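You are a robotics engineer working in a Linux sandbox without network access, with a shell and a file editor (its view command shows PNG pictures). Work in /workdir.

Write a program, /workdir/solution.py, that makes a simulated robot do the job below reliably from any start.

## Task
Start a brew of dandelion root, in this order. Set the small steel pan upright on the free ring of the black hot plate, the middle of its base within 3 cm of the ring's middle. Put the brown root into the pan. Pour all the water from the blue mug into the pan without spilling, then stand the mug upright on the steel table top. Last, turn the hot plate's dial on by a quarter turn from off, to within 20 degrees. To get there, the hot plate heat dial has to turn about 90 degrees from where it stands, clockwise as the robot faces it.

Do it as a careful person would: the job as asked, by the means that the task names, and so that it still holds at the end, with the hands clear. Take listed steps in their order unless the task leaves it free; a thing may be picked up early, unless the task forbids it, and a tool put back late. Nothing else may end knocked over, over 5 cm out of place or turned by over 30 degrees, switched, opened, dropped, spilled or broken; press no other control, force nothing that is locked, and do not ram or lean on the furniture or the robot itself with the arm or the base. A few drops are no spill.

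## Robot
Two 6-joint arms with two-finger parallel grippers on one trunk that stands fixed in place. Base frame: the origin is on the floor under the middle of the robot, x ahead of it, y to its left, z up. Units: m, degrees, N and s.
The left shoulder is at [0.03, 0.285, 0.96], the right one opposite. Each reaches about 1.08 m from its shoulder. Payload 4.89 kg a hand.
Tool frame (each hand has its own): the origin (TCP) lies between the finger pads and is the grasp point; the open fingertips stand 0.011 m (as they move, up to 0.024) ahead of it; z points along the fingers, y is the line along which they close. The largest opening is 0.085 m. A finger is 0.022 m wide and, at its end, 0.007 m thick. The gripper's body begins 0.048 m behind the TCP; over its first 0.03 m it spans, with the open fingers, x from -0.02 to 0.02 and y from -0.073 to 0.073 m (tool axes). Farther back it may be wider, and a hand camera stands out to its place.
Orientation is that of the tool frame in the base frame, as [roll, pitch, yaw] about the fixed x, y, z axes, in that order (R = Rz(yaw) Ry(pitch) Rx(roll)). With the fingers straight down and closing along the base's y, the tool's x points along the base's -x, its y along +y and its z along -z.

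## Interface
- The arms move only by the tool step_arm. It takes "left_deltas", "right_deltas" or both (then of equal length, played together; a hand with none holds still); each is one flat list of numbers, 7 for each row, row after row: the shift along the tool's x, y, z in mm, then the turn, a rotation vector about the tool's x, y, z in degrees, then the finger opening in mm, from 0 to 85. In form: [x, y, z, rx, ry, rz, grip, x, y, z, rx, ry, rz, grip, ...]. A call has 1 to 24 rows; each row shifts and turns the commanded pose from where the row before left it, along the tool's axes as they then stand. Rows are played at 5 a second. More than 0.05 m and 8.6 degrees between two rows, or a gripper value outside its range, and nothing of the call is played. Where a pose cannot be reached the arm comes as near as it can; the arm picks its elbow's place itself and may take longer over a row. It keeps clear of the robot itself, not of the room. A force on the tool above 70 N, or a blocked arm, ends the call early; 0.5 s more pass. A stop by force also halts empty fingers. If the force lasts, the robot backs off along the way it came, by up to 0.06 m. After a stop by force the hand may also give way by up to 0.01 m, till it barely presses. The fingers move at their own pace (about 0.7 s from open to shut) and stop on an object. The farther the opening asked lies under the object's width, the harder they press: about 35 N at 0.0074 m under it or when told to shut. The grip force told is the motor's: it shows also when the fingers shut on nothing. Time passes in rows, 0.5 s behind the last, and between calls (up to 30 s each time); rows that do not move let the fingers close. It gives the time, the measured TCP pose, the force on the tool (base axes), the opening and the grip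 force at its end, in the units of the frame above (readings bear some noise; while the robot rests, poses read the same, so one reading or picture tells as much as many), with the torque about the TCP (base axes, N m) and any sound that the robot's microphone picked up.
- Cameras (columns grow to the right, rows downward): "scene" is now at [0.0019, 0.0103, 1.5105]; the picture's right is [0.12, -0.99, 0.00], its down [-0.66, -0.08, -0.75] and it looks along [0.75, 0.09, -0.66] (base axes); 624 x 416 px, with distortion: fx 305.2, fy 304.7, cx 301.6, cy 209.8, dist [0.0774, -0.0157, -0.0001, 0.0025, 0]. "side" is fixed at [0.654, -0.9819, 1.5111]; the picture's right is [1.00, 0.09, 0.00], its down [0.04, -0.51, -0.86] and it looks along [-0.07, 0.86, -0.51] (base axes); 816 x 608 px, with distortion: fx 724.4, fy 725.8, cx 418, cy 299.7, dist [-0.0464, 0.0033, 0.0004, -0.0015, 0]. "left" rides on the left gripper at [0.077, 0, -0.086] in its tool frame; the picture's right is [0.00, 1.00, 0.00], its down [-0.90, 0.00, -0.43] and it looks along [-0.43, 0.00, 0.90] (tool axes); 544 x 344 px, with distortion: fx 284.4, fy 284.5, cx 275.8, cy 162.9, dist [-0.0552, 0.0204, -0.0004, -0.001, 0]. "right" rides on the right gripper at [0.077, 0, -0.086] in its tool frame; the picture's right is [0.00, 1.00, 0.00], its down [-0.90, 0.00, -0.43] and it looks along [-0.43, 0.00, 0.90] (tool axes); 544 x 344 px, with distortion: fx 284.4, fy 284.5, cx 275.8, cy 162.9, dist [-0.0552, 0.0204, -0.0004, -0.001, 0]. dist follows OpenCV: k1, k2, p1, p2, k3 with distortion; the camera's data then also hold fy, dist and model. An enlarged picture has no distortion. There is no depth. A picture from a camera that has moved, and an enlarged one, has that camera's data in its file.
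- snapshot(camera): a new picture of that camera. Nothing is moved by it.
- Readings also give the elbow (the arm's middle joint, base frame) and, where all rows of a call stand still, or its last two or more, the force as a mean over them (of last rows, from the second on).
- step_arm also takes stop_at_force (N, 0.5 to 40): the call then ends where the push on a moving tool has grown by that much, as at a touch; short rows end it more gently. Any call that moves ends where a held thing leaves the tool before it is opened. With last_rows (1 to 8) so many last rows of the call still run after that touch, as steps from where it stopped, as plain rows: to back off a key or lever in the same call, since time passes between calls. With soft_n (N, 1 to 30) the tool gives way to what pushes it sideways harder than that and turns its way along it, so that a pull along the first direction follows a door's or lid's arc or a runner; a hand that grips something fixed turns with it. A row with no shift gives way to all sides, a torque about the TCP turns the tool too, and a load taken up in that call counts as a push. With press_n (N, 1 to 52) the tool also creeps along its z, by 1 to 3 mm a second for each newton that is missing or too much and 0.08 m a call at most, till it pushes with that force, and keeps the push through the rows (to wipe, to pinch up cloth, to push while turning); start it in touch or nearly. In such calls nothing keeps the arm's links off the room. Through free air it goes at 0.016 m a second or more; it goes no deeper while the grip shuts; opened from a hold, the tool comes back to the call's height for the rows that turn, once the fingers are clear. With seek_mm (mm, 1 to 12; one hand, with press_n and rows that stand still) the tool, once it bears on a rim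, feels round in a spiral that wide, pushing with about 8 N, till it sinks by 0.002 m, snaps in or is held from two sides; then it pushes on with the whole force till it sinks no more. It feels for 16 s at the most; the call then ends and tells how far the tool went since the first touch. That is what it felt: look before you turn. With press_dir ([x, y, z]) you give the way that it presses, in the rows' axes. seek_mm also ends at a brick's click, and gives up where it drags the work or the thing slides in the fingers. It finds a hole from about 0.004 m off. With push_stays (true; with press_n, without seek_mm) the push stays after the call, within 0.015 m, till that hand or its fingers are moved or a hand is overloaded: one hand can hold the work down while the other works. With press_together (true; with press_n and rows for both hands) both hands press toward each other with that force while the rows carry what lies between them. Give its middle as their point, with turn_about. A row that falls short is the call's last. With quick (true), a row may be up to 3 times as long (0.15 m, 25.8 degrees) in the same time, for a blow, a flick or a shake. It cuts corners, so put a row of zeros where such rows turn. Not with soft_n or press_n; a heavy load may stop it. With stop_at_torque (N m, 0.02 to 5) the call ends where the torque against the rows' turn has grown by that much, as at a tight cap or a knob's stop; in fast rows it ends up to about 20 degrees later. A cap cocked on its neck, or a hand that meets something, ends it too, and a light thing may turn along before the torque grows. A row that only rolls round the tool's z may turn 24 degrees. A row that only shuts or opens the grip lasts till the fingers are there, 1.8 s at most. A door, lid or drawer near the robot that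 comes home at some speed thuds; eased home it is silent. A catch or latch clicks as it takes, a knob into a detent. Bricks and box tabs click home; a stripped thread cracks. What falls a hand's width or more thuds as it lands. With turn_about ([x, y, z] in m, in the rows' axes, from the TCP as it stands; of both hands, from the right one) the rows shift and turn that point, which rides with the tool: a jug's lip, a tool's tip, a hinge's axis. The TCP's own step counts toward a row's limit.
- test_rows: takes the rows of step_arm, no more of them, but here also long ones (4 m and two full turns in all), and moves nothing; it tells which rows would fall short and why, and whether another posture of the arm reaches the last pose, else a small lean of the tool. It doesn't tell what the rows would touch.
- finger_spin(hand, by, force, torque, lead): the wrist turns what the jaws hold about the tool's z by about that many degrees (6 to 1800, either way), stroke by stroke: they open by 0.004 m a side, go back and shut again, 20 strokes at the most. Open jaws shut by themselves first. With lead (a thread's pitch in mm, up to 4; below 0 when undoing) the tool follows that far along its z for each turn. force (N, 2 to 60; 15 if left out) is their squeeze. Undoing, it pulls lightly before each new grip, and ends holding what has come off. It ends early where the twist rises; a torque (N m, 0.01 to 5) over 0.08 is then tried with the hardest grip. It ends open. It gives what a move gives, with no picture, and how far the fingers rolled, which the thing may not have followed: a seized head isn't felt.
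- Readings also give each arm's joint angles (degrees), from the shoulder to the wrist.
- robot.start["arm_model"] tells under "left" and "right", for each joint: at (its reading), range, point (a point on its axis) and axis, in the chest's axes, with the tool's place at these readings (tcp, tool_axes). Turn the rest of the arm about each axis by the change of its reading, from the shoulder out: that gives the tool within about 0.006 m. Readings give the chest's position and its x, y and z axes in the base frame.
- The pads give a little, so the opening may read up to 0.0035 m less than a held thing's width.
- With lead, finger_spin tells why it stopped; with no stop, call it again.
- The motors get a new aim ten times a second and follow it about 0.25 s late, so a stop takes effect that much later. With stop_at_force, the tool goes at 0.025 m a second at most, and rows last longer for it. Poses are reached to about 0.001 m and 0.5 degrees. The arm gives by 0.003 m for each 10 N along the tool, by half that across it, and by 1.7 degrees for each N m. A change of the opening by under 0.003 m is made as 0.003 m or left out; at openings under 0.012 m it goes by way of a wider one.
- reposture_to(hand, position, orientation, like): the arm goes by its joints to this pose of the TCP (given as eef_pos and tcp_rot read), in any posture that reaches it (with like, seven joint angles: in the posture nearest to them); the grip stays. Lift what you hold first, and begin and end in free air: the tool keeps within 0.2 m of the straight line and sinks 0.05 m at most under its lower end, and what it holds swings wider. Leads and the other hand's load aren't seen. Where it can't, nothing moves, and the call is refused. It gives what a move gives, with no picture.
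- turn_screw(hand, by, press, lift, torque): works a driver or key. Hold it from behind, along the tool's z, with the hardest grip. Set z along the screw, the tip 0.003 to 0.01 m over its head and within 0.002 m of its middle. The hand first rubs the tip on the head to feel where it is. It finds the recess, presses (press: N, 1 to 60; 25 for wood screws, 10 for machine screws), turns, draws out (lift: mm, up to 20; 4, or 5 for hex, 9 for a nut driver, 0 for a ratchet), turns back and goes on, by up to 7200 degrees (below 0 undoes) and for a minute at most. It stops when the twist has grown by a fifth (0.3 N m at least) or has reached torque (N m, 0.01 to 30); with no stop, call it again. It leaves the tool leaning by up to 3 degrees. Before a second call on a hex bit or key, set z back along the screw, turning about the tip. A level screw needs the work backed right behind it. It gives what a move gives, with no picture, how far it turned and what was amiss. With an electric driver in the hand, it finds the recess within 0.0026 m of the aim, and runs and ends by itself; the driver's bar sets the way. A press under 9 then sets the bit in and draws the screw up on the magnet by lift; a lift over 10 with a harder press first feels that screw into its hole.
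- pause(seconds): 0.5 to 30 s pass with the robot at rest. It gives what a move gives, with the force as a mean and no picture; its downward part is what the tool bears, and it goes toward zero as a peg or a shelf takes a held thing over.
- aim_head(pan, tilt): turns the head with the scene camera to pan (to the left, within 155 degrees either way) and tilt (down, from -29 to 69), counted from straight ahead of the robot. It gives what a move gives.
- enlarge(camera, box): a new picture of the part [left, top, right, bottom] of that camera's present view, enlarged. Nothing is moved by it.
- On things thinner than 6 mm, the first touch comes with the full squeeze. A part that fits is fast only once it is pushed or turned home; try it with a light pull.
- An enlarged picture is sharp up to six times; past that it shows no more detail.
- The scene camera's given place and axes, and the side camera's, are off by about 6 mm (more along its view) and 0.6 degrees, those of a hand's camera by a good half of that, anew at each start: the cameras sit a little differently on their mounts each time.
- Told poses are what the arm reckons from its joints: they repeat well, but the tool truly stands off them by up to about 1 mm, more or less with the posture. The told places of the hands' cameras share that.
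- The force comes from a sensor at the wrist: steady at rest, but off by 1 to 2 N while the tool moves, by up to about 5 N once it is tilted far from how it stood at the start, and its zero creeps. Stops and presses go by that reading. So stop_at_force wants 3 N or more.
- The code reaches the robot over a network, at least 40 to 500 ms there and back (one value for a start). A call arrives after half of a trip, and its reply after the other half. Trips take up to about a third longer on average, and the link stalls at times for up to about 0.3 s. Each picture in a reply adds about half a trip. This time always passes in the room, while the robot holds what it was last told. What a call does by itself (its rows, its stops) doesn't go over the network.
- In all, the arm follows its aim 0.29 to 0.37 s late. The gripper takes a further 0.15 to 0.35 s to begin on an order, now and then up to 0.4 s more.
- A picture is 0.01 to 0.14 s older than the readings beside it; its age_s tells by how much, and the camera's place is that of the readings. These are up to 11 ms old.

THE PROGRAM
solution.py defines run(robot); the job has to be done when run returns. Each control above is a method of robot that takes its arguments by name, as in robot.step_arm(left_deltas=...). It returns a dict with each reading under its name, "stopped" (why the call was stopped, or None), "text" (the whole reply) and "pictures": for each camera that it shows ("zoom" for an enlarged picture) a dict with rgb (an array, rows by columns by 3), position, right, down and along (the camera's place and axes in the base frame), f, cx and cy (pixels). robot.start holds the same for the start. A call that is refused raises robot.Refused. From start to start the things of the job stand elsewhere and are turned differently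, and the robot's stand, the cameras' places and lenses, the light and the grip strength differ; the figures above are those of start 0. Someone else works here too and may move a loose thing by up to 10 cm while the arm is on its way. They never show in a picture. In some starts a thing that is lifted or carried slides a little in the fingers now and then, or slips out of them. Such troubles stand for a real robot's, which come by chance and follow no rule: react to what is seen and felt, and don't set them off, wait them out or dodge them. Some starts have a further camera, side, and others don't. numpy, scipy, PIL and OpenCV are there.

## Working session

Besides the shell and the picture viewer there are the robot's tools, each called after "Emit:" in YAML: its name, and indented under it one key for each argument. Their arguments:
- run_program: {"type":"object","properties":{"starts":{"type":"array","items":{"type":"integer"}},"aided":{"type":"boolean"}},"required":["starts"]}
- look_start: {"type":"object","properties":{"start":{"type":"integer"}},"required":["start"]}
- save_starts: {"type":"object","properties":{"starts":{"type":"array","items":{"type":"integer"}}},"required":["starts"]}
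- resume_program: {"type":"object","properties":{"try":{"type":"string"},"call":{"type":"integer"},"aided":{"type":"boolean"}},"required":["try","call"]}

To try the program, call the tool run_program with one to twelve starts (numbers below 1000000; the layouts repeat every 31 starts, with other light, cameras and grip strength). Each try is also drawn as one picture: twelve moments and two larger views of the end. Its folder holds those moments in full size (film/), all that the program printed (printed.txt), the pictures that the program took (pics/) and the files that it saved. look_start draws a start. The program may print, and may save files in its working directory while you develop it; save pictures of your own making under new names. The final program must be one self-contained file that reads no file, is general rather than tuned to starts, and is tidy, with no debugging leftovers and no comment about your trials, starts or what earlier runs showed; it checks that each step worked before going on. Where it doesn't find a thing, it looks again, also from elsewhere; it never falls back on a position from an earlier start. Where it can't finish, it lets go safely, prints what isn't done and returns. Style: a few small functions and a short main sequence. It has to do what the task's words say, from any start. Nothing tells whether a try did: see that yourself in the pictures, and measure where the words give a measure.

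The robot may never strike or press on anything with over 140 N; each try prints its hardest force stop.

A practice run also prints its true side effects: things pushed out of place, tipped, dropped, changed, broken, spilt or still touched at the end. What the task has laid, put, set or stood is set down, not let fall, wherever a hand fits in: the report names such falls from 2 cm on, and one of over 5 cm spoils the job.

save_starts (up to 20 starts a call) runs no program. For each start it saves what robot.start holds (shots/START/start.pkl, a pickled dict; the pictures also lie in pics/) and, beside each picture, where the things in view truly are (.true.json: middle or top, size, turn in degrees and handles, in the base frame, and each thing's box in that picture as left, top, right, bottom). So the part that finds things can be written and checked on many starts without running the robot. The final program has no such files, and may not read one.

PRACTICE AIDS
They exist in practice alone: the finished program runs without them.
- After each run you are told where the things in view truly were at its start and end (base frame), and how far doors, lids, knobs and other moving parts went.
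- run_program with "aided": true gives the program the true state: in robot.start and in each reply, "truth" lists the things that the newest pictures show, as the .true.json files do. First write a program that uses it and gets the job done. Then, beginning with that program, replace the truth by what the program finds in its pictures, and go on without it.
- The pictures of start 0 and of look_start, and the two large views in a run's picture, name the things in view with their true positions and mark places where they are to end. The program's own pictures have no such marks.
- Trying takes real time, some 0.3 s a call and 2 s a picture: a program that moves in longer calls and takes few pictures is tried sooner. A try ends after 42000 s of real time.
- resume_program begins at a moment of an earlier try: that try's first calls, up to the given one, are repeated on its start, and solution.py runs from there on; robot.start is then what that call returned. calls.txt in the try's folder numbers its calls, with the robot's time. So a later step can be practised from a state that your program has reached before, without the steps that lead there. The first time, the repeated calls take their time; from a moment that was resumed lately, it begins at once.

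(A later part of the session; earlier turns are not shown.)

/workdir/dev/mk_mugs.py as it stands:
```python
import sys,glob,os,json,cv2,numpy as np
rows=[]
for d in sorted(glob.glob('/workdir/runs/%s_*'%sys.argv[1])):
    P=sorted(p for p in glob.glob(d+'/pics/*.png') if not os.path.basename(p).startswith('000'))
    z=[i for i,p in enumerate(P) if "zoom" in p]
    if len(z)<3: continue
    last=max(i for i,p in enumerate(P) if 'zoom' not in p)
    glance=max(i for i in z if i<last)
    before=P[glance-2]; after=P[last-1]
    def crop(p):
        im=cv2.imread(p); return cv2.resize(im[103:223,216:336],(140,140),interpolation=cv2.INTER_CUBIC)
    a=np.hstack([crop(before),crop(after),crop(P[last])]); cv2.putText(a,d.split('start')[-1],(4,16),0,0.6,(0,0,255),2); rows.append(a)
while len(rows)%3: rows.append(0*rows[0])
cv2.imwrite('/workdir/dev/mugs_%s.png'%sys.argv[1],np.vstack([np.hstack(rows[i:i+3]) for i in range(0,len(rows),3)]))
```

```bash
cd /workdir && sed -n 1,460p solution.py
```

```text
"""Start a brew of dandelion root: pan on the ring, root into the pan, water from the mug, dial a quarter turn on.

The hot plate is found first, and gives the frame of the workplace. Each thing is then found by matching a model of it
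to the hand camera's pictures. Grasps and routes are chosen with a model of the arm. Every step is checked by a look or
by the fingers, and is begun again if it went wrong.
"""
from collections import namedtuple
from functools import partial
from itertools import product

import cv2
import numpy as np
from scipy.spatial.transform import Rotation

# ---------------------------------------------------------------- poses (4x4 matrices; m, degrees)


def shift(x=0.0, y=0.0, z=0.0):
    pose = np.eye(4)
    pose[:3, 3] = x, y, z
    return pose


def turn(x=0.0, y=0.0, z=0.0):
    pose = np.eye(4)
    pose[:3, :3] = Rotation.from_rotvec([x, y, z], degrees=True).as_matrix()
    return pose


def lifted(pose, by):
    return shift(z=by) @ pose


def inv(pose):
    return np.linalg.inv(pose)


def mapped(pose, points):
    """Points given in the frame `pose`, in the frame that `pose` is given in."""
    return np.asarray(points, float) @ pose[:3, :3].T + pose[:3, 3]


def mapped_by_each(poses, points):
    return np.asarray(points, float) @ poses[:, :3, :3].transpose(0, 2, 1) + poses[:, None, :3, 3]


def bearing(vector):
    return np.degrees(np.arctan2(vector[1], vector[0]))


def aim(azimuth=0.0, lean=0.0):
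    """Fingers down, leaning ahead by `lean` toward `azimuth`, the hand camera behind them."""
    return turn(z=azimuth) @ turn(y=180 - lean)


def gap(a, b):
    """Distance and angle between two poses."""
    cosine = (np.trace(a[:3, :3].T @ b[:3, :3]) - 1) / 2
    return np.linalg.norm(a[:3, 3] - b[:3, 3]), np.degrees(np.arccos(np.clip(cosine, -1, 1)))


def stride(a, b):
    """Distance and angle between two poses as one length."""
    return np.dot(gap(a, b), (1, 0.002))


def blend(a, b, parts):
    """The poses at these parts of the way from a to b."""
    parts = np.asarray(parts)[:, None]
    axis = Rotation.from_matrix(a[:3, :3].T @ b[:3, :3]).as_rotvec()
    poses = np.tile(np.eye(4), (len(parts), 1, 1))
    poses[:, :3, :3] = a[:3, :3] @ Rotation.from_rotvec(parts * axis).as_matrix()
    poses[:, :3, 3] = a[:3, 3] + parts * (b[:3, 3] - a[:3, 3])
    return poses


def between(path, step=0.04, twist=8.0):
    """The path after its first pose, filled in so that no step is longer than given."""
    filled = []
    for a, b in zip(path, path[1:]):
        count = int(max(1, *np.ceil(np.divide(gap(a, b), (step, twist)))))
        filled.extend(blend(a, b, np.arange(1, count + 1) / count))
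    return filled


def poses_at(points, turns=(0, 0, 0)):
    poses = np.tile(np.eye(4), (len(points), 1, 1))
    poses[:, :3, 3], poses[:, :3, :3] = points, Rotation.from_rotvec(turns, degrees=True).as_matrix()
    return poses


def nudges(x=0, y=0, z=0, roll=0, pitch=0, yaw=0):
    """Every combination of these shifts and turns, as poses."""
    table = np.stack(np.meshgrid(x, y, z, roll, pitch, yaw), -1).reshape(-1, 6).astype(float)
    return poses_at(table[:, :3], table[:, 3:])


def first(entry):
    return entry[0]


# ---------------------------------------------------------------- the workplace and its things

TABLE_Z, PLATE_Z, TABLE_EDGE = 0.9, 0.965, -0.291
FURNITURE = [  # x, y, z spans from the floor under the ring's middle, x toward the wall
    ((TABLE_EDGE, 0.31), (-1.5, 0.95), (0.0, TABLE_Z)),    # table and counter
    ((-0.188, 0.15), (-0.145, 0.145), (TABLE_Z, 0.93)),    # hot plate, whose front slopes
    ((-0.18, 0.15), (-0.143, 0.143), (0.93, PLATE_Z)),
    ((-0.21, -0.18), (-0.097, -0.063), (0.92, 0.954)),     # its dial
    ((-0.122, 0.195), (0.425, 0.875), (TABLE_Z, 1.175)),   # oven
    ((-0.143, -0.12), (0.45, 0.49), (0.975, 1.11)),        # its dials
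    ((-0.172, -0.12), (0.53, 0.855), (1.125, 1.15)),       # its handle
    ((0.24, 0.33), (-0.5, 0.4), (1.05, 1.19)),             # sockets
    ((0.31, 0.6), (-2.0, 2.0), (0.0, 3.0)),                # wall
    ((-0.12, 0.17), (-0.7, -0.38), (TABLE_Z, 1.16))]       # kettle
TRUNK = [((-0.11, -0.03), (-0.04, 0.04), (0.8, 1.45)), ((-0.11, 0.06), (-0.08, 0.08), (1.42, 1.6)),  # mast, head
         ((-0.12, 0.18), (-0.56, 0.56), (0.0, 0.8)),                                                  # beam
         ((-0.04, 0.16), (0.32, 0.52), (0.8, 1.03)), ((-0.04, 0.16), (-0.52, -0.32), (0.8, 1.03))]   # shoulders
DIAL = shift(-0.186, -0.08, 0.934) @ turn(y=12.7)  # its foot on the panel, x along its axis into the plate

# A vessel's frame lies in the middle of its base, with x toward its handle. Its parts are balls round handle and spout.
Vessel = namedtuple("Vessel", "name middle wall rim height opening parts")
PAN = Vessel("pan", (0.03, 0, 0.07), 0.065, 0.070, 0.070, 32,
             np.r_[np.linspace((0.085, 0, 0.057, 0.015), (0.206, 0, 0.087, 0.015), 6), [(0, -0.07, 0.06, 0.015)]])
MUG = Vessel("mug", (0, 0, 0.08), 0.039, 0.043, 0.080, 44,
             np.array([(0.05, 0, 0.06, 0.011), (0.065, 0, 0.052, 0.011), (0.058, 0, 0.03, 0.011)]))
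ROOT = namedtuple("Root", "name middle")("root", (0, 0, 0))  # its frame lies in its middle, with x toward the thick end
ROOT_LINE = np.linspace((-0.06, 0, 0), (0.06, 0, 0), 13)


def block(frame, xs, ys, zs, rounding=0.0):
    """An obstacle: a box in `frame`, widened all round its z by `rounding`."""
    spans = np.array([xs, ys, zs], float)
    return inv(frame @ shift(*spans.mean(1))), np.ptp(spans, axis=1) / 2, rounding


def ball_blocks(frame, balls):
    return [block(frame, (x, x), (y, y), (z - r, z + r), r) for x, y, z, r in balls]


def vessel_blocks(vessel, pose):
    return [block(pose, (0, 0), (0, 0), (0, vessel.height), vessel.rim)] + ball_blocks(pose, vessel.parts)


def circle(radius, z=0.0, count=8):
    angles = np.arange(count) * 2 * np.pi / count
    return np.c_[radius * np.cos(angles), radius * np.sin(angles), np.full(count, z)]


def vessel_balls(vessel, hold):
    """Balls round a vessel, in the frame of the tool that holds it at `hold`."""
    body = np.r_[circle(vessel.rim - 0.01, 0.01), circle(vessel.rim - 0.01, vessel.height - 0.01)]
    balls = np.r_[np.c_[body, np.full(len(body), 0.012)], vessel.parts]
    return np.c_[mapped(inv(hold), balls[:, :3]), balls[:, 3]]


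# ---------------------------------------------------------------- reach, room and routes

HEAD, ARM_BASE = np.array([0.0, 0.0, 1.51]), np.array([0.06, 0.42, 0.96])
UPPER_ARM, FOREARM, WRIST_ASIDE, WRIST_LINK, HAND_LENGTH = 0.425, 0.392, 0.134, 0.1, 0.242
JOINT_RANGE = np.array([[-165, -85, 14, -58, 18, -168], [165, 105, 156, 265, 162, 168]])
FINGER = [(0.017, 0.004, 0.011), (0.033, -0.022, 0.011), (0.045, -0.04, 0.011), (0.055, -0.064, 0.014)]
HAND_BALLS = np.array([(0, side * y, z, r) for y, z, r in FINGER for side in (1, -1)] + [  # x, y, z, radius
    (0, 0, -0.045, 0.021), (0, 0, -0.11, 0.04), (0, 0, -0.15, 0.042), (0, 0, -0.195, 0.046), (0, 0, -0.242, 0.06),
    (0.08, 0, -0.098, 0.024), (-0.043, 0, -0.088, 0.021), (-0.043, 0, -0.112, 0.021)])
NO_LOAD = np.zeros((0, 4))


def mirror(side):
    return np.array([1, 1 if side == "left" else -1, 1])


def posture(side, poses):
    """For tool poses: the joint angles with the elbow up (NaN out of reach), and balls round the links."""
    tool_x, tool_z, tcp = (poses[:, :3, k] * mirror(side) for k in (0, 2, 3))
    wrist = tcp - HAND_LENGTH * tool_z - ARM_BASE
    with np.errstate(invalid="ignore"):
        pan = -np.arctan2(wrist[:, 1], wrist[:, 0]) - np.arcsin(WRIST_ASIDE / np.hypot(*wrist[:, :2].T))
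        out, across = np.c_[np.cos(pan), -np.sin(pan), 0 * pan], np.c_[np.sin(pan), np.cos(pan), 0 * pan]
        link = np.cross(tool_z, across)
        link /= np.linalg.norm(link, axis=1, keepdims=True)
        knuckle = wrist - WRIST_LINK * link
        far, high = np.sum(knuckle * out, 1), knuckle[:, 2]
        bend = np.arccos((far ** 2 + high ** 2 - UPPER_ARM ** 2 - FOREARM ** 2) / (2 * UPPER_ARM * FOREARM))
    lift = np.arctan2(far, high) - np.arctan2(FOREARM * np.sin(bend), UPPER_ARM + FOREARM * np.cos(bend))
    pitch = lift + bend + np.arctan2(link[:, 2], np.sum(link * out, 1))
    swing = np.arccos(np.clip(-np.sum(tool_z * across, 1), -1, 1))
    roll = np.arctan2(np.sum(np.cross(link, tool_x) * tool_z, 1), -np.sum(link * tool_x, 1))
    elbow = UPPER_ARM * (out * np.sin(lift)[:, None] + np.outer(np.cos(lift), [0, 0, 1]))
    outer = knuckle + WRIST_ASIDE * across
    spots = [knuckle, elbow - WRIST_ASIDE * across] + [elbow + k * (outer - elbow) for k in np.linspace(0, 1, 6)]
    links = (np.stack(spots, 1) + ARM_BASE) * mirror(side)
    return np.degrees(np.c_[pan, lift, bend, pitch, swing, roll]), links, [.06, .075, .07, .055, .05, .05, .05, .06]


def arm_blocks(side, pose):
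    """An arm at rest, as an obstacle for the other."""
    _, (links,), radii = posture(side, pose[None])
    arm = np.c_[links, np.add(radii, 0.03)][[1, 2, 4, 6]]
    return ball_blocks(np.eye(4), arm) + ball_blocks(pose, [(0, 0, -0.12, 0.13)])


def arm_hides(side, pose, eye, spot):
    """Whether an arm stands between an eye and a spot."""
    _, (links,), _ = posture(side, pose[None])
    upper_arm = links[1] + np.outer((0.2, 0.4, 0.6), ARM_BASE * mirror(side) - links[2])
    sight = (spot - eye) / np.linalg.norm(spot - eye)
    return np.linalg.norm(np.cross(np.r_[links, upper_arm] - eye, sight), axis=1).min() < 0.075


def clearance(centres, radii, blocks):
    """For each set of balls, the least room between any of them and any of the blocks."""
    rooms = []
    for into_block, half, rounding in blocks:
        over = np.abs(mapped(into_block, centres)) - half
        aside = np.linalg.norm(np.maximum(over[..., :2], 0), axis=-1) - rounding
        rooms.append(np.hypot(np.maximum(aside, 0), np.maximum(over[..., 2], 0)) - radii)
    return np.min(rooms, axis=(0, 2))


def forearm_room(links, poses, balls):
    """For each pose, the least room between the arm's own forearm and these balls round the hand."""
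    offsets, forearm = mapped_by_each(poses, balls[:, :3]) - links[:, 2:3], links[:, 7:8] - links[:, 2:3]
    along = np.clip(np.sum(offsets * forearm, -1, keepdims=True) / FOREARM ** 2, 0, 1)
    return np.min(np.linalg.norm(offsets - along * forearm, axis=-1) - balls[:, 3], axis=1) - 0.053


def ease_at(side, poses, blocks, load):
    """How well an arm can take these poses in turn: below 0 not at all, at 1 with room to spare."""
    joints, links, link_radii = posture(side, poses)
    if np.isnan(joints).any() or np.abs(np.diff(joints, axis=0, prepend=joints[:1])).max() > 45:
        return np.full(len(poses), -9.0)
    spare = np.minimum(joints - JOINT_RANGE[0], JOINT_RANGE[1] - joints).min(1)
    balls = np.r_[HAND_BALLS, load]
    centres = np.concatenate([mapped_by_each(poses, balls[:, :3]), links], 1)
    room = np.minimum(clearance(centres, np.r_[balls[:, 3], link_radii], blocks),
                      forearm_room(links, poses, balls[balls[:, 2] > -0.13]))
    return np.minimum(np.minimum(spare / 20, room / 0.03), 1.0)


def ease(side, path, blocks, load=NO_LOAD):
    return ease_at(side, np.array(path[:1] + between(path)), blocks, load).min()


def ways(side, start, goal, loaded):
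    """Paths to choose from: straight, higher, drawn in toward the arm, and untwisting the wrist half way."""
    def outward(pose):
        return bearing(pose[:3, 3] - ARM_BASE * mirror(side))

    def via(pose, height, draw):
        return shift(*mapped(turn(z=outward(pose)), (-draw, 0, height - pose[2, 3]))) @ pose

    if not loaded:
        yield [start, goal]
    for rise, draw_start, draw_goal in product((0, 0.04, 0.09, 0.16, 0.26), *[(0, 0.07, 0.16, -0.07)] * 2):
        height = max(start[2, 3], goal[2, 3]) + rise
        a, b = via(start, height, draw_start), via(goal, height, draw_goal)
        yield [start, a, b, goal]
        for end in (a, b) if loaded else (a, aim(0, 20)):
            middle = shift(*(a + b)[:3, 3] / 2)
            middle[:3, :3] = turn(z=outward(middle) + 90 - bearing(end[:3, 1]))[:3, :3] @ end[:3, :3]
            yield [start, a, middle, b, goal]


def route(side, start, goal, blocks, load=NO_LOAD):
    """The best way from start to goal, as (ease, path). Close to its ends it may be as tight as they are."""
    def length(path):
        return sum(map(stride, path, path[1:]))

    def score(path):
        poses = np.array(path[:1] + between(path, step=0.02))
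        eases = ease_at(side, poses, blocks, load)
        gone = np.r_[0, np.cumsum(np.linalg.norm(np.diff(poses[:, :3, 3], axis=0), axis=1))]
        hoped = np.minimum(np.minimum(eases[0] + 8 * gone, eases[-1] + 8 * (gone[-1] - gone)), 1.0)
        least = np.minimum(hoped - 0.15, 0.0)
        return ((eases - least) / (hoped - least)).min() if eases.min() > -1 else -9.0

    best = (-10.0, None)
    for path in sorted(ways(side, start, goal, len(load)), key=length):
        best = max(best, (score(path), path), key=first)
        if best[0] > 0.85:
            break
    return best


# ---------------------------------------------------------------- plans

HANG = 6.5        # a vessel that is pinched by its rim hangs this far off the line of the fingers
HOVER = 0.06      # the hand comes down on a thing from this far above its grasp
CARRY = 0.08      # a vessel is brought this far above its place, so that it stays clear if it slides in the fingers
ROOT_SLOPE = 33   # the root is longer than the pan is wide, so it goes in aslant
ROOT_GRIP = 6.7   # mm; some 4 mm under the root's width, which holds it without crushing it
LIP_BACK = 0.019  # the mug's lip is held this far short of the pan's middle
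EMPTY_TILT = 100  # tipped this far, the mug runs dry
ROOT_SEAT = (0, 0, 0.0185)                        # on the tool, where the fingertips hold the root
CAMERA = shift(0.077, 0, -0.086) @ turn(y=-25.4)  # on the tool, z along its view

Plan = namedtuple("Plan", "score grasp hold path")


def pinches(side, vessel, pose, blocks, leans):
    """The rim pinches within reach, as (ease, grasp, hold): the tool in the vessel's frame, standing and hanging."""
    found, blocks = [], blocks + ball_blocks(pose, vessel.parts)
    open_fingers = np.array([(0, sign * (vessel.opening / 2000 + y), z, 0.011)
                             for y, z in ((0.001, 0.004), (0.016, -0.022)) for sign in (1, -1)])
    for azimuth, wall, lean in product(range(0, 360, 12), (1, -1), leans):
        spot = turn(z=azimuth) @ shift(0.00008 * lean, wall * vessel.wall, vessel.height - 0.022 + 0.00022 * abs(lean))
        tool = aim(0, lean) @ shift(z=-0.005)
        grasp, hold = spot @ tool, spot @ turn(x=-wall * HANG) @ tool
        path = [pose @ grasp, lifted(pose @ hold, 0.03), pose @ lifted(grasp, HOVER)]
        score = ease(side, path, blocks, open_fingers)
        if score > 0:
            found.append((score * (1 - abs(lean) / 250 - 0.1 * (lean < 0)), grasp, hold))
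    return found


def with_route(side, options, start_of, blocks, load_of):
    """Of the best few plans, the one that is best when the way to its path's beginning is counted too."""
    best = None
    for plan in sorted(options, key=first, reverse=True)[:20]:
        if plan.score <= 0 or best and best.score >= 0.7 * plan.score:
            break
        score = plan.score * min(1.0, route(side, start_of(plan), plan.path[0], blocks, load_of(plan))[0] / 0.6)
        if score > (best.score if best else 0):
            best = plan._replace(score=score)
    return best


def dial_pose(dial, angle, out=0.016, up=0.0):
    """The hand over the dial with its fingers on the round body, swung clockwise by `angle`."""
    return dial @ turn(x=angle) @ shift(-out, 0, up) @ aim(0, 15) @ shift(z=-0.014)


def plan_carry(side, vessel, pose, places, blocks):
    """Pinch a vessel and stand it at one of these places, turning it no more than need be."""
    options, leans = [], (10, 22, 33, 42, 50) + (() if vessel is MUG else (-33, -45))  # the mug's side has to show
    for (score, grasp, hold), place in product(pinches(side, vessel, pose, blocks, leans), places):
        path = [lifted(place @ hold, CARRY), place @ hold]
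        score = min(score, ease(side, path, blocks))
        twist = abs(grasp[1, 3]) / vessel.wall  # the handle's weight would turn the vessel in the fingers
        options.append(Plan(score * (1 - gap(pose, place)[1] / 900 - twist / 6), grasp, hold, path))
    return with_route(side, options, lambda plan: lifted(pose @ plan.hold, 0.03), blocks,
                      lambda plan: vessel_balls(vessel, plan.hold))


def plan_pull(side, pan, plate, blocks):
    """Grip the pan's handle and slide the pan to a nearer place between the hot plate and the oven."""
    options = []
    for lean, x, y, heading in product((30, 15, 45, -15), (0.04, 0.07, 0.1), (0.235, 0.265), (165, 180, 195)):
        grasp = shift(0.16, 0, 0.076) @ aim(180, lean) @ shift(z=-0.005)
        start, goal = pan @ grasp, plate @ shift(x, y, TABLE_Z) @ turn(z=heading) @ grasp
        score = min(ease(side, [lifted(start, HOVER), start, goal, lifted(goal, HOVER)], blocks),
                    2 * ease(side, list(blend(start, goal, (0.5, 1))), blocks, vessel_balls(PAN, grasp)[8:]))
        options.append(Plan(score * (1 - 4 * x - gap(start, goal)[1] / 200), grasp, grasp, [goal]))
    best = max(options, key=first)
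    return best if best.score > 0 else None


def plan_tip_back(side, pan, blocks):
    """The path on which shut fingers push a pan that lies on its side at the top of its rim, toward its base."""
    top = shift(*mapped(pan, PAN.middle)) @ turn(z=bearing(pan[:3, 2])) @ shift(z=PAN.rim - 0.015)
    tips = top @ poses_at([(0.03, 0, HOVER), (0.03, 0, 0), (-0.08, 0, 0)])
    paths = [list(tips @ aim(azimuth, lean) @ shift(z=-0.024))
             for lean, azimuth in product((20, 35, 50), (-90, -110, -70, 90, 110, 70))]
    return max(paths, key=lambda path: ease(side, path, blocks))


def ring_places(plate):
    """The pan on the ring with its handle out of the way of the later steps."""
    return [plate @ shift(z=PLATE_Z) @ turn(z=a) for a in (-120, -90, -60, 45, 70, 95)]


def table_places(plate):
    """The mug on the stretch of table that the pan has left free."""
    return [plate @ shift(-0.17, 0.28, TABLE_Z) @ turn(z=a) for a in range(0, 360, 20)]


def root_pose(pan, azimuth, aside):
    """The root aslant in the pan, its x toward the lower end."""
    return pan @ turn(z=azimuth) @ shift(-0.006 - 12 * aside ** 2, aside, 0.047) @ turn(y=ROOT_SLOPE)


def stream_room(mug, root):
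    """How far the root lies to one side of the line along which a tipped mug pours; water splashes off it."""
    offsets = (mapped(root, ROOT_LINE) - mug[:3, 3]) @ turn(z=bearing(mug[:3, 2]))[:3, 1]
    return max(offsets.min(), -offsets.max())


def root_grasps(side, root, blocks, alongs=(0.015,), tilts=(0,)):
    """The grasps across the root's thicker half for which there is room, as (liking, grasp), the best first."""
    found = []
    for along, facing, lean, tilt in product(alongs, (0, 180), (-20, -10, 0, 10, 20), tilts):
        tips = 0.0015 + 0.011 * abs(np.sin(np.radians(lean))) + 0.014 * abs(np.sin(np.radians(tilt)))
        grasp = shift(along, 0, tips - 0.007) @ turn(x=tilt) @ aim(facing, lean) @ shift(z=-0.024)
        score = ease(side, [root @ grasp, root @ grasp @ shift(z=-HOVER)], blocks)
        if score > 0.22:
            found.append((min(score, 0.3) - abs(lean) / 200 - abs(tilt) / 200 - along, grasp))
    return sorted(found, key=first, reverse=True)


def plan_draw(side, root, plate, blocks):
    """A slanting grasp that fits where an upright one doesn't, and the open place to which it slides the root."""
    grasps = root_grasps(side, root, blocks, alongs=(0.015, 0.04), tilts=(10, -10, 15, -15, 22, -22))
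    for (_, grasp), by in product(grasps, (0.032, 0.02)):
        drawn = root @ shift(y=np.copysign(by, -grasp[1, 2]))
        if (inv(plate) @ drawn)[0, 3] > TABLE_EDGE + 0.02:
            return grasp, drawn
    return None, None


def plan_root(side, root, pan, tipped_mug, blocks):
    """Grasp the root and lay it into the pan beside the coming stream, either end first."""
    around, options = blocks + vessel_blocks(PAN, pan), []
    wall = [block(pan @ shift(*spot), (0, 0), (0, 0), (0, PAN.height), 0.006) for spot in circle(0.068, count=24)]
    lies = [root_pose(pan, *lie) for lie in product(range(0, 360, 10), (0.022, -0.022, 0.012, -0.012))]
    lies = sorted(lies, key=partial(stream_room, tipped_mug))[-40:]
    for (liking, grasp), flip, lie in product(root_grasps(side, root, around), (0, 180), lies):
        hold = turn(z=flip) @ grasp
        path = [lifted(lie @ hold, 0.085), lie @ hold]
        room = ease(side, path, blocks + wall + ball_blocks(pan, PAN.parts[:-1]))
        if room > 0.05:
            merit = min(room, 0.3) + 25 * stream_room(tipped_mug, lie) - gap(root @ grasp, path[1])[1] / 1500
            options.append(Plan(0.3 + liking + merit, grasp, hold, path))
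    return with_route(side, options, lambda plan: lifted(root @ plan.grasp, 0.03), around,
                      lambda plan: root_balls(plan.hold))


def plan_lift(side, start, hold, blocks):
    """The nearest pose from which the hand can raise the root without catching an end of it under something."""
    def liking(pose):
        return min(ease(side, [lifted(pose, 0.025)], blocks, root_balls(hold)), 0.35) - 6 * gap(start, pose)[0]

    steps = np.linspace(-0.018, 0.018, 7)
    return max(nudges(x=steps, y=steps) @ start, key=liking)


def root_balls(hold):
    return np.c_[mapped(inv(hold), ROOT_LINE[::3]), np.full(5, 0.008)]


def pour_pose(tilt):
    """The mug in the pan's frame, x toward its lip. That is held low and well back, so a surge stays in the pan."""
    slope = np.radians(np.clip(tilt, 1, 90))
    rise = 0.018 + np.cos(slope) * min(MUG.height, (PAN.rim - LIP_BACK) / np.sin(slope))  # its side clears the rim
    return shift(-LIP_BACK, 0, PAN.height + rise) @ turn(y=tilt) @ shift(-MUG.rim, 0, -MUG.height)


POUR = np.array([lifted(pour_pose(0), 0.03), *map(pour_pose, [0, 15, *np.linspace(30, 115, 25)])])
LEAD_IN, STROKE, REST = slice(1, 4), slice(4, 19), slice(19, None)  # the stroke is brisk, as a slow stream dribbles


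def pours(side, hold, pan, root, blocks):
    """The paths that tip a mug, held so, over a part of its rim that is far from the fingers, as (score, path)."""
    found, across = [], bearing(-hold[:2, 1] * (hold[:2, 1] @ hold[:2, 3]))
    for mugs in (pan @ nudges(yaw=range(0, 360, 10))[:, None] @ nudges(y=(0.023, -0.023))).reshape(-1, 1, 4, 4) @ POUR:
        liking = 1 if root is None else np.interp(stream_room(mugs[-1], pan @ root), (0, 0.035), (0.3, 1))
        for aside in (25, -25, 40, -40, 55, -55):
            path = mugs @ turn(z=aside - across) @ hold
            score = ease_at(side, path, blocks, NO_LOAD).min()
            if score > 0:
```

Emit:
run_program:
  starts: [275,276,277,278,279,280,281,282,283,284,285,286]

```text
start 275: the program ran to its end; ended at 250 s after 104 calls; force stops 0; side effects: none; picture: runs/158_start275/film.png
truly, at the start (base frame, m): milk pan middle [0.534, 0.678, 0.949], turned -135.0 degrees; hot plate top [0.718, 0.435, 0.965], turned -45.0 degrees; dandelion root middle [0.458, 0.303, 0.908], turned 137.0 degrees; enamel mug middle [0.308, 0.541, 0.94], turned 135.0 degrees; cooking table top top [0.477, 0.689, 0.9], turned -45.0 degrees; hot plate heat dial middle [0.635, 0.239, 0.937], turned to 210.0 degrees (shut 210.0, open 0.0); mini oven door middle [0.147, 0.838, 1.043], turned to -0.0 degrees (shut 0.0, open 88.0); mini oven temperature dial middle [0.293, 0.672, 1.092], turned to -0.0 degrees (shut 0.0, open 270.0); mini oven timer dial middle [0.293, 0.672, 0.994], turned to -0.0 degrees (shut 0.0, open 270.0)
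truly, at the end (base frame, m): milk pan middle [0.736, 0.36, 1.014], turned -76.0 degrees; hot plate top [0.718, 0.435, 0.965], turned -45.0 degrees; dandelion root middle [0.73, 0.451, 1.004], turned 143.0 degrees; pan top [0.722, 0.434, 0.97], turned -76.0 degrees; enamel mug middle [0.407, 0.529, 0.94], turned 75.0 degrees; cooking table top top [0.477, 0.689, 0.9], turned -45.0 degrees; hot plate heat dial middle [0.635, 0.239, 0.937], turned to 121.1 degrees (shut 210.0, open 0.0); mini oven temperature dial middle [0.293, 0.672, 1.092], turned to -0.0 degrees (shut 0.0, open 270.0); mini oven timer dial middle [0.293, 0.672, 0.994], turned to -0.0 degrees (shut 0.0, open 270.0); mini oven door middle [0.147, 0.838, 1.043], turned to -0.0 degrees (shut 0.0, open 88.0)
truly, parts that move: hot plate heat dial turns from 210 (shut) to 0 (open) degrees: 210 at the start, 121.1 to 210 on the way, 121.1 at the end; mini oven door turns from 0 (shut) to 88 (open) degrees: -0 at the start, -0 to -0 on the way, -0 at the end; mini oven temperature dial turns from 0 (shut) to 270 (open) degrees: -0 at the start, -0 to -0 on the way, -0 at the end; mini oven timer dial turns from 0 (shut) to 270 (open) degrees: -0 at the start, -0 to -0 on the way, -0 at the end
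The brew is started.

start 276: the program ran to its end; ended at 286 s after 121 calls; force stops 0; side effects: none; picture: runs/158_start276/film.png
truly, at the start (base frame, m): milk pan middle [0.922, -0.019, 0.949], turned 180.0 degrees; hot plate top [0.865, -0.25, 0.965], turned -90.0 degrees; dandelion root middle [0.731, -0.01, 0.908], turned -90.0 degrees; enamel mug middle [0.63, 0.23, 0.94], turned -101.0 degrees; cooking table top top [0.874, 0.1, 0.9], turned -90.0 degrees; hot plate heat dial middle [0.669, -0.33, 0.937], turned to 210.0 degrees (shut 210.0, open 0.0); mini oven temperature dial middle [0.733, 0.219, 1.092], turned to -0.0 degrees (shut 0.0, open 270.0)
truly, at the end (base frame, m): milk pan middle [0.869, -0.175, 1.014], turned 89.0 degrees; hot plate top [0.865, -0.249, 0.965], turned -90.0 degrees; dandelion root middle [0.882, -0.247, 1.004], turned 88.0 degrees; pan top [0.864, -0.25, 0.97], turned 89.0 degrees; enamel mug middle [0.691, 0.022, 0.94], turned -150.0 degrees; cooking table top top [0.874, 0.1, 0.9], turned -90.0 degrees; hot plate heat dial middle [0.668, -0.328, 0.937], turned to 120.5 degrees (shut 210.0, open 0.0)
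truly, parts that move: hot plate heat dial turns from 210 (shut) to 0 (open) degrees: 210 at the start, 120.4 to 210 on the way, 120.5 at the end; mini oven temperature dial turns from 0 (shut) to 270 (open) degrees: -0 at the start, -0 to -0 on the way, -0 at the end; mini oven timer dial turns from 0 (shut) to 270 (open) degrees: -0 at the start, -0 to -0 on the way, -0 at the end; mini oven door turns from 0 (shut) to 88 (open) degrees: -0 at the start, -0 to -0 on the way, -0 at the end; kettle switch turns from 0 (shut) to 14 (open) degrees: 0 at the start, 0 to 0 on the way, 0 at the end
I can't see the pan where it was. I'll try again.
The brew is started.

start 277: the program ran to its end; ended at 255 s after 116 calls; force stops 0; side effects: none; picture: runs/158_start277/film.png
truly, at the start (base frame, m): milk pan middle [0.701, -0.582, 0.949], turned 135.0 degrees; hot plate top [0.471, -0.753, 0.965], turned -135.0 degrees; dandelion root middle [0.474, -0.512, 0.908], turned 136.0 degrees; pan top [0.751, -0.638, 0.905], turned 135.0 degrees; enamel mug middle [0.723, -0.232, 0.94], turned 94.0 degrees; cooking table top top [0.724, -0.512, 0.9], turned -135.0 degrees; hot plate heat dial middle [0.275, -0.67, 0.937], turned to 210.0 degrees (shut 210.0, open 0.0); hot plate middle [0.456, -0.739, 0.932], turned -135.0 degrees; mini oven temperature dial middle [0.708, -0.328, 1.092], turned to -0.0 degrees (shut 0.0, open 270.0); mini oven timer dial middle [0.708, -0.328, 0.994], turned to -0.0 degrees (shut 0.0, open 270.0)
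truly, at the end (base frame, m): milk pan middle [0.396, -0.77, 1.014], turned -166.0 degrees; hot plate top [0.471, -0.753, 0.965], turned -135.0 degrees; dandelion root middle [0.487, -0.755, 1.004], turned 79.0 degrees; pan top [0.47, -0.756, 0.97], turned -166.0 degrees; enamel mug middle [0.557, -0.43, 0.94], turned 28.0 degrees; cooking table top top [0.724, -0.512, 0.9], turned -135.0 degrees; hot plate heat dial middle [0.276, -0.67, 0.937], turned to 120.2 degrees (shut 210.0, open 0.0); hot plate middle [0.457, -0.739, 0.932], turned -135.0 degrees
truly, parts that move: hot plate heat dial turns from 210 (shut) to 0 (open) degrees: 210 at the start, 120.2 to 210 on the way, 120.2 at the end; mini oven temperature dial turns from 0 (shut) to 270 (open) degrees: -0 at the start, -0 to -0 on the way, -0 at the end; mini oven timer dial turns from 0 (shut) to 270 (open) degrees: -0 at the start, -0 to -0 on the way, -0 at the end; mini oven door turns from 0 (shut) to 88 (open) degrees: -0 at the start, -0 to -0 on the way, -0 at the end; kettle switch turns from 0 (shut) to 14 (open) degrees: 0 at the start, 0 to 0 on the way, 0 at the end
The brew is started.

start 278: the program ran to its end; ended at 246 s after 104 calls; force stops 0; side effects: none; picture: runs/158_start278/film.png
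truly, at the start (base frame, m): milk pan middle [0.795, 0.084, 0.949], turned 180.0 degrees; hot plate top [0.865, -0.2, 0.965], turned -90.0 degrees; dandelion root middle [0.615, 0.041, 0.908], turned 94.0 degrees; enamel mug middle [0.65, 0.297, 0.94], turned -124.0 degrees; cooking table top top [0.874, 0.15, 0.9], turned -90.0 degrees; hot plate heat dial middle [0.669, -0.28, 0.937], turned to 210.0 degrees (shut 210.0, open 0.0); mini oven temperature dial middle [0.733, 0.268, 1.092], turned to -0.0 degrees (shut 0.0, open 270.0); mini oven timer dial middle [0.733, 0.268, 0.994], turned to -0.0 degrees (shut 0.0, open 270.0); mini oven door middle [0.747, 0.489, 1.043], turned to -0.0 degrees (shut 0.0, open 88.0)
truly, at the end (base frame, m): milk pan middle [0.858, -0.122, 1.014], turned 98.0 degrees; hot plate top [0.865, -0.199, 0.965], turned -90.0 degrees; dandelion root middle [0.887, -0.193, 1.005], turned 86.0 degrees; pan top [0.864, -0.197, 0.97], turned 98.0 degrees; enamel mug middle [0.691, 0.067, 0.94], turned -150.0 degrees; cooking table top top [0.874, 0.15, 0.9], turned -90.0 degrees; hot plate heat dial middle [0.668, -0.278, 0.937], turned to 119.1 degrees (shut 210.0, open 0.0)
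truly, parts that move: hot plate heat dial turns from 210 (shut) to 0 (open) degrees: 210 at the start, 119.1 to 210 on the way, 119.1 at the end; mini oven temperature dial turns from 0 (shut) to 270 (open) degrees: -0 at the start, -0 to -0 on the way, -0 at the end; mini oven timer dial turns from 0 (shut) to 270 (open) degrees: -0 at the start, -0 to -0 on the way, -0 at the end; mini oven door turns from 0 (shut) to 88 (open) degrees: -0 at the start, -0 to -0 on the way, -0 at the end; kettle switch turns from 0 (shut) to 14 (open) degrees: 0 at the start, 0 to 0 on the way, 0 at the end
The brew is started.

start 279: the program ran to its end; ended at 228 s after 105 calls; force stops 0; side effects: none; picture: runs/158_start279/film.png
truly, at the start (base frame, m): milk pan middle [0.78, 0.126, 0.949], turned 180.0 degrees; hot plate top [0.865, -0.2, 0.965], turned -90.0 degrees; dandelion root middle [0.601, -0.114, 0.908], turned -99.0 degrees; enamel mug middle [0.654, 0.342, 0.94], turned 111.0 degrees; hot plate heat dial middle [0.669, -0.28, 0.937], turned to 210.0 degrees (shut 210.0, open 0.0); mini oven temperature dial middle [0.733, 0.268, 1.092], turned to -0.0 degrees (shut 0.0, open 270.0); mini oven timer dial middle [0.733, 0.268, 0.994], turned to -0.0 degrees (shut 0.0, open 270.0); mini oven door middle [0.747, 0.489, 1.043], turned to -0.0 degrees (shut 0.0, open 88.0)
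truly, at the end (base frame, m): milk pan middle [0.859, -0.127, 1.014], turned 94.0 degrees; hot plate top [0.865, -0.2, 0.965], turned -90.0 degrees; dandelion root middle [0.876, -0.198, 1.004], turned -80.0 degrees; pan top [0.86, -0.202, 0.97], turned 94.0 degrees; enamel mug middle [0.677, 0.09, 0.94], turned 158.0 degrees; cooking table top top [0.874, 0.15, 0.9], turned -90.0 degrees; hot plate heat dial middle [0.669, -0.28, 0.937], turned to 120.0 degrees (shut 210.0, open 0.0)
truly, parts that move: hot plate heat dial turns from 210 (shut) to 0 (open) degrees: 210 at the start, 120 to 210 on the way, 120 at the end; mini oven temperature dial turns from 0 (shut) to 270 (open) degrees: -0 at the start, -0 to -0 on the way, -0 at the end; mini oven timer dial turns from 0 (shut) to 270 (open) degrees: -0 at the start, -0 to -0 on the way, -0 at the end; mini oven door turns from 0 (shut) to 88 (open) degrees: -0 at the start, -0 to -0 on the way, -0 at the end; kettle lid turns from 0 (shut) to 82 (open) degrees: -0 at the start, -0 to -0 on the way, -0 at the end; kettle switch turns from 0 (shut) to 14 (open) degrees: 0 at the start, 0 to 0 on the way, 0 at the end
The brew is started.

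start 280: the program ran to its end; ended at 228 s after 105 calls; force stops 0; side effects: none; picture: runs/158_start280/film.png
truly, at the start (base frame, m): milk pan middle [0.882, 0.038, 0.949], turned 180.0 degrees; hot plate top [0.865, -0.2, 0.965], turned -90.0 degrees; dandelion root middle [0.63, -0.03, 0.908], turned 90.0 degrees; enamel mug middle [0.65, 0.165, 0.94], turned 90.0 degrees; cooking table top top [0.874, 0.15, 0.9], turned -90.0 degrees; hot plate heat dial middle [0.669, -0.28, 0.937], turned to 210.0 degrees (shut 210.0, open 0.0); mini oven temperature dial middle [0.733, 0.268, 1.092], turned to -0.0 degrees (shut 0.0, open 270.0)
truly, at the end (base frame, m): milk pan middle [0.822, -0.261, 1.014], turned -116.0 degrees; hot plate top [0.865, -0.2, 0.965], turned -90.0 degrees; dandelion root middle [0.875, -0.189, 1.004], turned -68.0 degrees; pan top [0.859, -0.196, 0.97], turned -116.0 degrees; enamel mug middle [0.706, 0.096, 0.94], turned 31.0 degrees; cooking table top top [0.874, 0.15, 0.9], turned -90.0 degrees; hot plate heat dial middle [0.669, -0.28, 0.937], turned to 118.9 degrees (shut 210.0, open 0.0)
truly, parts that move: hot plate heat dial turns from 210 (shut) to 0 (open) degrees: 210 at the start, 118.9 to 210 on the way, 118.9 at the end; mini oven temperature dial turns from 0 (shut) to 270 (open) degrees: -0 at the start, -0 to -0 on the way, -0 at the end; mini oven timer dial turns from 0 (shut) to 270 (open) degrees: -0 at the start, -0 to -0 on the way, -0 at the end; mini oven door turns from 0 (shut) to 88 (open) degrees: -0 at the start, -0 to -0 on the way, -0 at the end; kettle lid turns from 0 (shut) to 82 (open) degrees: -0 at the start, -0 to -0 on the way, -0 at the end; kettle switch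 turns from 0 (shut) to 14 (open) degrees: 0 at the start, 0 to 0 on the way, 0 at the end
The brew is started.

start 281: the program ran to its end; ended at 224 s after 103 calls; force stops 0; side effects: none; picture: runs/158_start281/film.png
truly, at the start (base frame, m): milk pan middle [0.874, 0.142, 0.949], turned 180.0 degrees; hot plate top [0.815, -0.2, 0.965], turned -90.0 degrees; dandelion root middle [0.584, 0.038, 0.908], turned -106.0 degrees; enamel mug middle [0.623, 0.361, 0.94], turned -74.0 degrees; cooking table top top [0.824, 0.15, 0.9], turned -90.0 degrees; hot plate heat dial middle [0.619, -0.28, 0.937], turned to 210.0 degrees (shut 210.0, open 0.0); mini oven temperature dial middle [0.683, 0.268, 1.092], turned to -0.0 degrees (shut 0.0, open 270.0); mini oven timer dial middle [0.683, 0.268, 0.994], turned to -0.0 degrees (shut 0.0, open 270.0); mini oven door middle [0.697, 0.489, 1.043], turned to -0.0 degrees (shut 0.0, open 88.0)
truly, at the end (base frame, m): milk pan middle [0.796, -0.133, 1.014], turned 105.0 degrees; hot plate top [0.815, -0.2, 0.965], turned -90.0 degrees; dandelion root middle [0.831, -0.206, 1.004], turned 76.0 degrees; pan top [0.812, -0.206, 0.97], turned 105.0 degrees; enamel mug middle [0.634, 0.075, 0.94], turned -173.0 degrees; cooking table top top [0.824, 0.15, 0.9], turned -90.0 degrees; hot plate heat dial middle [0.619, -0.28, 0.937], turned to 120.6 degrees (shut 210.0, open 0.0)
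truly, parts that move: hot plate heat dial turns from 210 (shut) to 0 (open) degrees: 210 at the start, 120.6 to 210 on the way, 120.6 at the end; mini oven temperature dial turns from 0 (shut) to 270 (open) degrees: -0 at the start, -0 to -0 on the way, -0 at the end; mini oven timer dial turns from 0 (shut) to 270 (open) degrees: -0 at the start, -0 to -0 on the way, -0 at the end; mini oven door turns from 0 (shut) to 88 (open) degrees: -0 at the start, -0 to -0 on the way, -0 at the end; kettle switch turns from 0 (shut) to 14 (open) degrees: 0 at the start, 0 to 0 on the way, 0 at the end
The brew is started.

start 282: the program ran to its end; ended at 250 s after 108 calls; force stops 0; side effects: none; picture: runs/158_start282/film.png
truly, at the start (base frame, m): milk pan middle [0.844, 0.097, 0.949], turned 180.0 degrees; hot plate top [0.815, -0.15, 0.965], turned -90.0 degrees; dandelion root middle [0.569, 0.071, 0.908], turned -122.0 degrees; enamel mug middle [0.598, 0.336, 0.94], turned 87.0 degrees; cooking table top top [0.824, 0.2, 0.9], turned -90.0 degrees; hot plate heat dial middle [0.619, -0.23, 0.937], turned to 210.0 degrees (shut 210.0, open 0.0); mini oven temperature dial middle [0.683, 0.318, 1.092], turned to -0.0 degrees (shut 0.0, open 270.0)
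truly, at the end (base frame, m): milk pan middle [0.773, -0.214, 1.014], turned -121.0 degrees; hot plate top [0.815, -0.151, 0.965], turned -90.0 degrees; dandelion root middle [0.831, -0.149, 1.004], turned 87.0 degrees; pan top [0.815, -0.152, 0.97], turned -121.0 degrees; enamel mug middle [0.666, 0.122, 0.94], turned -14.0 degrees; cooking table top top [0.824, 0.2, 0.9], turned -90.0 degrees; hot plate heat dial middle [0.619, -0.231, 0.937], turned to 120.0 degrees (shut 210.0, open 0.0)
truly, parts that move: hot plate heat dial turns from 210 (shut) to 0 (open) degrees: 210 at the start, 120 to 210 on the way, 120 at the end; mini oven temperature dial turns from 0 (shut) to 270 (open) degrees: -0 at the start, -0 to -0 on the way, -0 at the end; mini oven timer dial turns from 0 (shut) to 270 (open) degrees: -0 at the start, -0 to -0 on the way, -0 at the end; mini oven door turns from 0 (shut) to 88 (open) degrees: -0 at the start, -0 to -0 on the way, -0 at the end; kettle lid turns from 0 (shut) to 82 (open) degrees: -0 at the start, -0 to -0 on the way, -0 at the end; kettle switch turns from 0 (shut) to 14 (open) degrees: 0 at the start, 0 to 0 on the way, 0 at the end
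The brew is started.

start 283: the program ran to its end; ended at 263 s after 107 calls; force stops 0; side effects: none; picture: runs/158_start283/film.png
truly, at the start (base frame, m): milk pan middle [0.784, 0.103, 0.949], turned 180.0 degrees; hot plate top [0.815, -0.15, 0.965], turned -90.0 degrees; dandelion root middle [0.553, 0.088, 0.908], turned 76.0 degrees; enamel mug middle [0.595, 0.277, 0.94], turned -177.0 degrees; cooking table top top [0.824, 0.2, 0.9], turned -90.0 degrees; hot plate heat dial middle [0.619, -0.23, 0.937], turned to 210.0 degrees (shut 210.0, open 0.0); mini oven temperature dial middle [0.683, 0.318, 1.092], turned to -0.0 degrees (shut 0.0, open 270.0)
truly, at the end (base frame, m): milk pan middle [0.771, -0.208, 1.014], turned -123.0 degrees; hot plate top [0.815, -0.15, 0.965], turned -90.0 degrees; dandelion root middle [0.831, -0.136, 1.004], turned -53.0 degrees; pan top [0.815, -0.147, 0.97], turned -123.0 degrees; enamel mug middle [0.645, 0.145, 0.94], turned 132.0 degrees; cooking table top top [0.824, 0.2, 0.9], turned -90.0 degrees; hot plate heat dial middle [0.618, -0.229, 0.937], turned to 119.8 degrees (shut 210.0, open 0.0)
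truly, parts that move: hot plate heat dial turns from 210 (shut) to 0 (open) degrees: 210 at the start, 119.8 to 210 on the way, 119.8 at the end; mini oven temperature dial turns from 0 (shut) to 270 (open) degrees: -0 at the start, -0 to -0 on the way, -0 at the end; mini oven timer dial turns from 0 (shut) to 270 (open) degrees: -0 at the start, -0 to -0 on the way, -0 at the end; mini oven door turns from 0 (shut) to 88 (open) degrees: -0 at the start, -0 to -0 on the way, -0 at the end; kettle lid turns from 0 (shut) to 82 (open) degrees: -0 at the start, -0 to -0 on the way, -0 at the end; kettle switch turns from 0 (shut) to 14 (open) degrees: 0 at the start, 0 to 0 on the way, 0 at the end
The brew is started.

start 284: the program ran to its end; ended at 228 s after 114 calls; force stops 0; side effects: none; picture: runs/158_start284/film.png
truly, at the start (base frame, m): milk pan middle [0.89, 0.038, 0.949], turned 180.0 degrees; hot plate top [0.865, -0.25, 0.965], turned -90.0 degrees; dandelion root middle [0.637, -0.164, 0.908], turned -105.0 degrees; enamel mug middle [0.65, 0.115, 0.94], turned 90.0 degrees; cooking table top top [0.874, 0.1, 0.9], turned -90.0 degrees; hot plate heat dial middle [0.669, -0.33, 0.937], turned to 210.0 degrees (shut 210.0, open 0.0); mini oven temperature dial middle [0.733, 0.219, 1.092], turned to -0.0 degrees (shut 0.0, open 270.0); hot plate middle [0.845, -0.25, 0.932], turned -90.0 degrees
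truly, at the end (base frame, m): milk pan middle [0.825, -0.307, 1.014], turned -122.0 degrees; hot plate top [0.865, -0.25, 0.965], turned -90.0 degrees; dandelion root middle [0.883, -0.235, 1.004], turned -53.0 degrees; pan top [0.868, -0.246, 0.97], turned -122.0 degrees; enamel mug middle [0.712, 0.037, 0.94], turned 9.0 degrees; cooking table top top [0.874, 0.1, 0.9], turned -90.0 degrees; hot plate heat dial middle [0.669, -0.33, 0.937], turned to 119.1 degrees (shut 210.0, open 0.0)
truly, parts that move: hot plate heat dial turns from 210 (shut) to 0 (open) degrees: 210 at the start, 119.1 to 210 on the way, 119.1 at the end; mini oven temperature dial turns from 0 (shut) to 270 (open) degrees: -0 at the start, -0 to -0 on the way, -0 at the end; mini oven timer dial turns from 0 (shut) to 270 (open) degrees: -0 at the start, -0 to -0 on the way, -0 at the end; mini oven door turns from 0 (shut) to 88 (open) degrees: -0 at the start, -0 to -0 on the way, -0 at the end; kettle lid turns from 0 (shut) to 82 (open) degrees: -0 at the start, -0 to -0 on the way, -0 at the end; kettle switch turns from 0 (shut) to 14 (open) degrees: 0 at the start, 0 to 0 on the way, 0 at the end
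The brew is started.

start 285: the program ran to its end; ended at 229 s after 103 calls; force stops 0; side effects: none; picture: runs/158_start285/film.png
truly, at the start (base frame, m): milk pan middle [0.678, 0.127, 0.949], turned 180.0 degrees; hot plate top [0.815, -0.2, 0.965], turned -90.0 degrees; dandelion root middle [0.56, -0.077, 0.908], turned -82.0 degrees; pan top [0.753, 0.124, 0.905], turned 180.0 degrees; enamel mug middle [0.626, 0.327, 0.94], turned 105.0 degrees; cooking table top top [0.824, 0.15, 0.9], turned -90.0 degrees; hot plate heat dial middle [0.619, -0.28, 0.937], turned to 210.0 degrees (shut 210.0, open 0.0); mini oven temperature dial middle [0.683, 0.268, 1.092], turned to -0.0 degrees (shut 0.0, open 270.0)
truly, at the end (base frame, m): milk pan middle [0.814, -0.123, 1.014], turned 94.0 degrees; hot plate top [0.815, -0.2, 0.965], turned -90.0 degrees; dandelion root middle [0.839, -0.189, 1.005], turned -68.0 degrees; pan top [0.815, -0.198, 0.97], turned 94.0 degrees; enamel mug middle [0.636, 0.089, 0.94], turned 156.0 degrees; cooking table top top [0.824, 0.15, 0.9], turned -90.0 degrees; hot plate heat dial middle [0.618, -0.279, 0.937], turned to 119.7 degrees (shut 210.0, open 0.0)
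truly, parts that move: hot plate heat dial turns from 210 (shut) to 0 (open) degrees: 210 at the start, 119.7 to 210 on the way, 119.7 at the end; mini oven temperature dial turns from 0 (shut) to 270 (open) degrees: -0 at the start, -0 to -0 on the way, -0 at the end; mini oven timer dial turns from 0 (shut) to 270 (open) degrees: -0 at the start, -0 to -0 on the way, -0 at the end; mini oven door turns from 0 (shut) to 88 (open) degrees: -0 at the start, -0 to -0 on the way, -0 at the end; kettle lid turns from 0 (shut) to 82 (open) degrees: -0 at the start, -0 to -0 on the way, -0 at the end; kettle switch turns from 0 (shut) to 14 (open) degrees: 0 at the start, 0 to 0 on the way, 0 at the end
The brew is started.

start 286: the program ran to its end; ended at 230 s after 101 calls; force stops 0; side effects: none; picture: runs/158_start286/film.png
truly, at the start (base frame, m): milk pan middle [0.834, -0.02, 0.949], turned 180.0 degrees; hot plate top [0.815, -0.25, 0.965], turned -90.0 degrees; dandelion root middle [0.609, -0.027, 0.908], turned -162.0 degrees; enamel mug middle [0.619, 0.261, 0.94], turned 65.0 degrees; cooking table top top [0.824, 0.1, 0.9], turned -90.0 degrees; hot plate heat dial middle [0.619, -0.33, 0.937], turned to 210.0 degrees (shut 210.0, open 0.0); mini oven temperature dial middle [0.683, 0.219, 1.092], turned to -0.0 degrees (shut 0.0, open 270.0); mini oven timer dial middle [0.683, 0.219, 0.994], turned to -0.0 degrees (shut 0.0, open 270.0)
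truly, at the end (base frame, m): milk pan middle [0.774, -0.309, 1.014], turned -117.0 degrees; hot plate top [0.815, -0.25, 0.965], turned -90.0 degrees; dandelion root middle [0.83, -0.243, 1.004], turned 83.0 degrees; pan top [0.811, -0.244, 0.97], turned -117.0 degrees; enamel mug middle [0.653, 0.033, 0.94], turned -3.0 degrees; cooking table top top [0.824, 0.1, 0.9], turned -90.0 degrees; hot plate heat dial middle [0.618, -0.329, 0.937], turned to 118.8 degrees (shut 210.0, open 0.0)
truly, parts that move: hot plate heat dial turns from 210 (shut) to 0 (open) degrees: 210 at the start, 118.8 to 210 on the way, 118.8 at the end; mini oven temperature dial turns from 0 (shut) to 270 (open) degrees: -0 at the start, -0 to -0 on the way, -0 at the end; mini oven timer dial turns from 0 (shut) to 270 (open) degrees: -0 at the start, -0 to -0 on the way, -0 at the end; kettle lid turns from 0 (shut) to 82 (open) degrees: -0 at the start, -0 to -0 on the way, -0 at the end; mini oven door turns from 0 (shut) to 88 (open) degrees: -0 at the start, -0 to -0 on the way, -0 at the end; kettle switch turns from 0 (shut) to 14 (open) degrees: 0 at the start, 0 to 0 on the way, 0 at the end
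The brew is started.
```

```bash
cd /workdir && python dev/mk_mugs.py 158 && ls -la dev/mugs_158.png
```

```text
-rw-r--r-- 1 agent agent 1131029 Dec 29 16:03 dev/mugs_158.png
```

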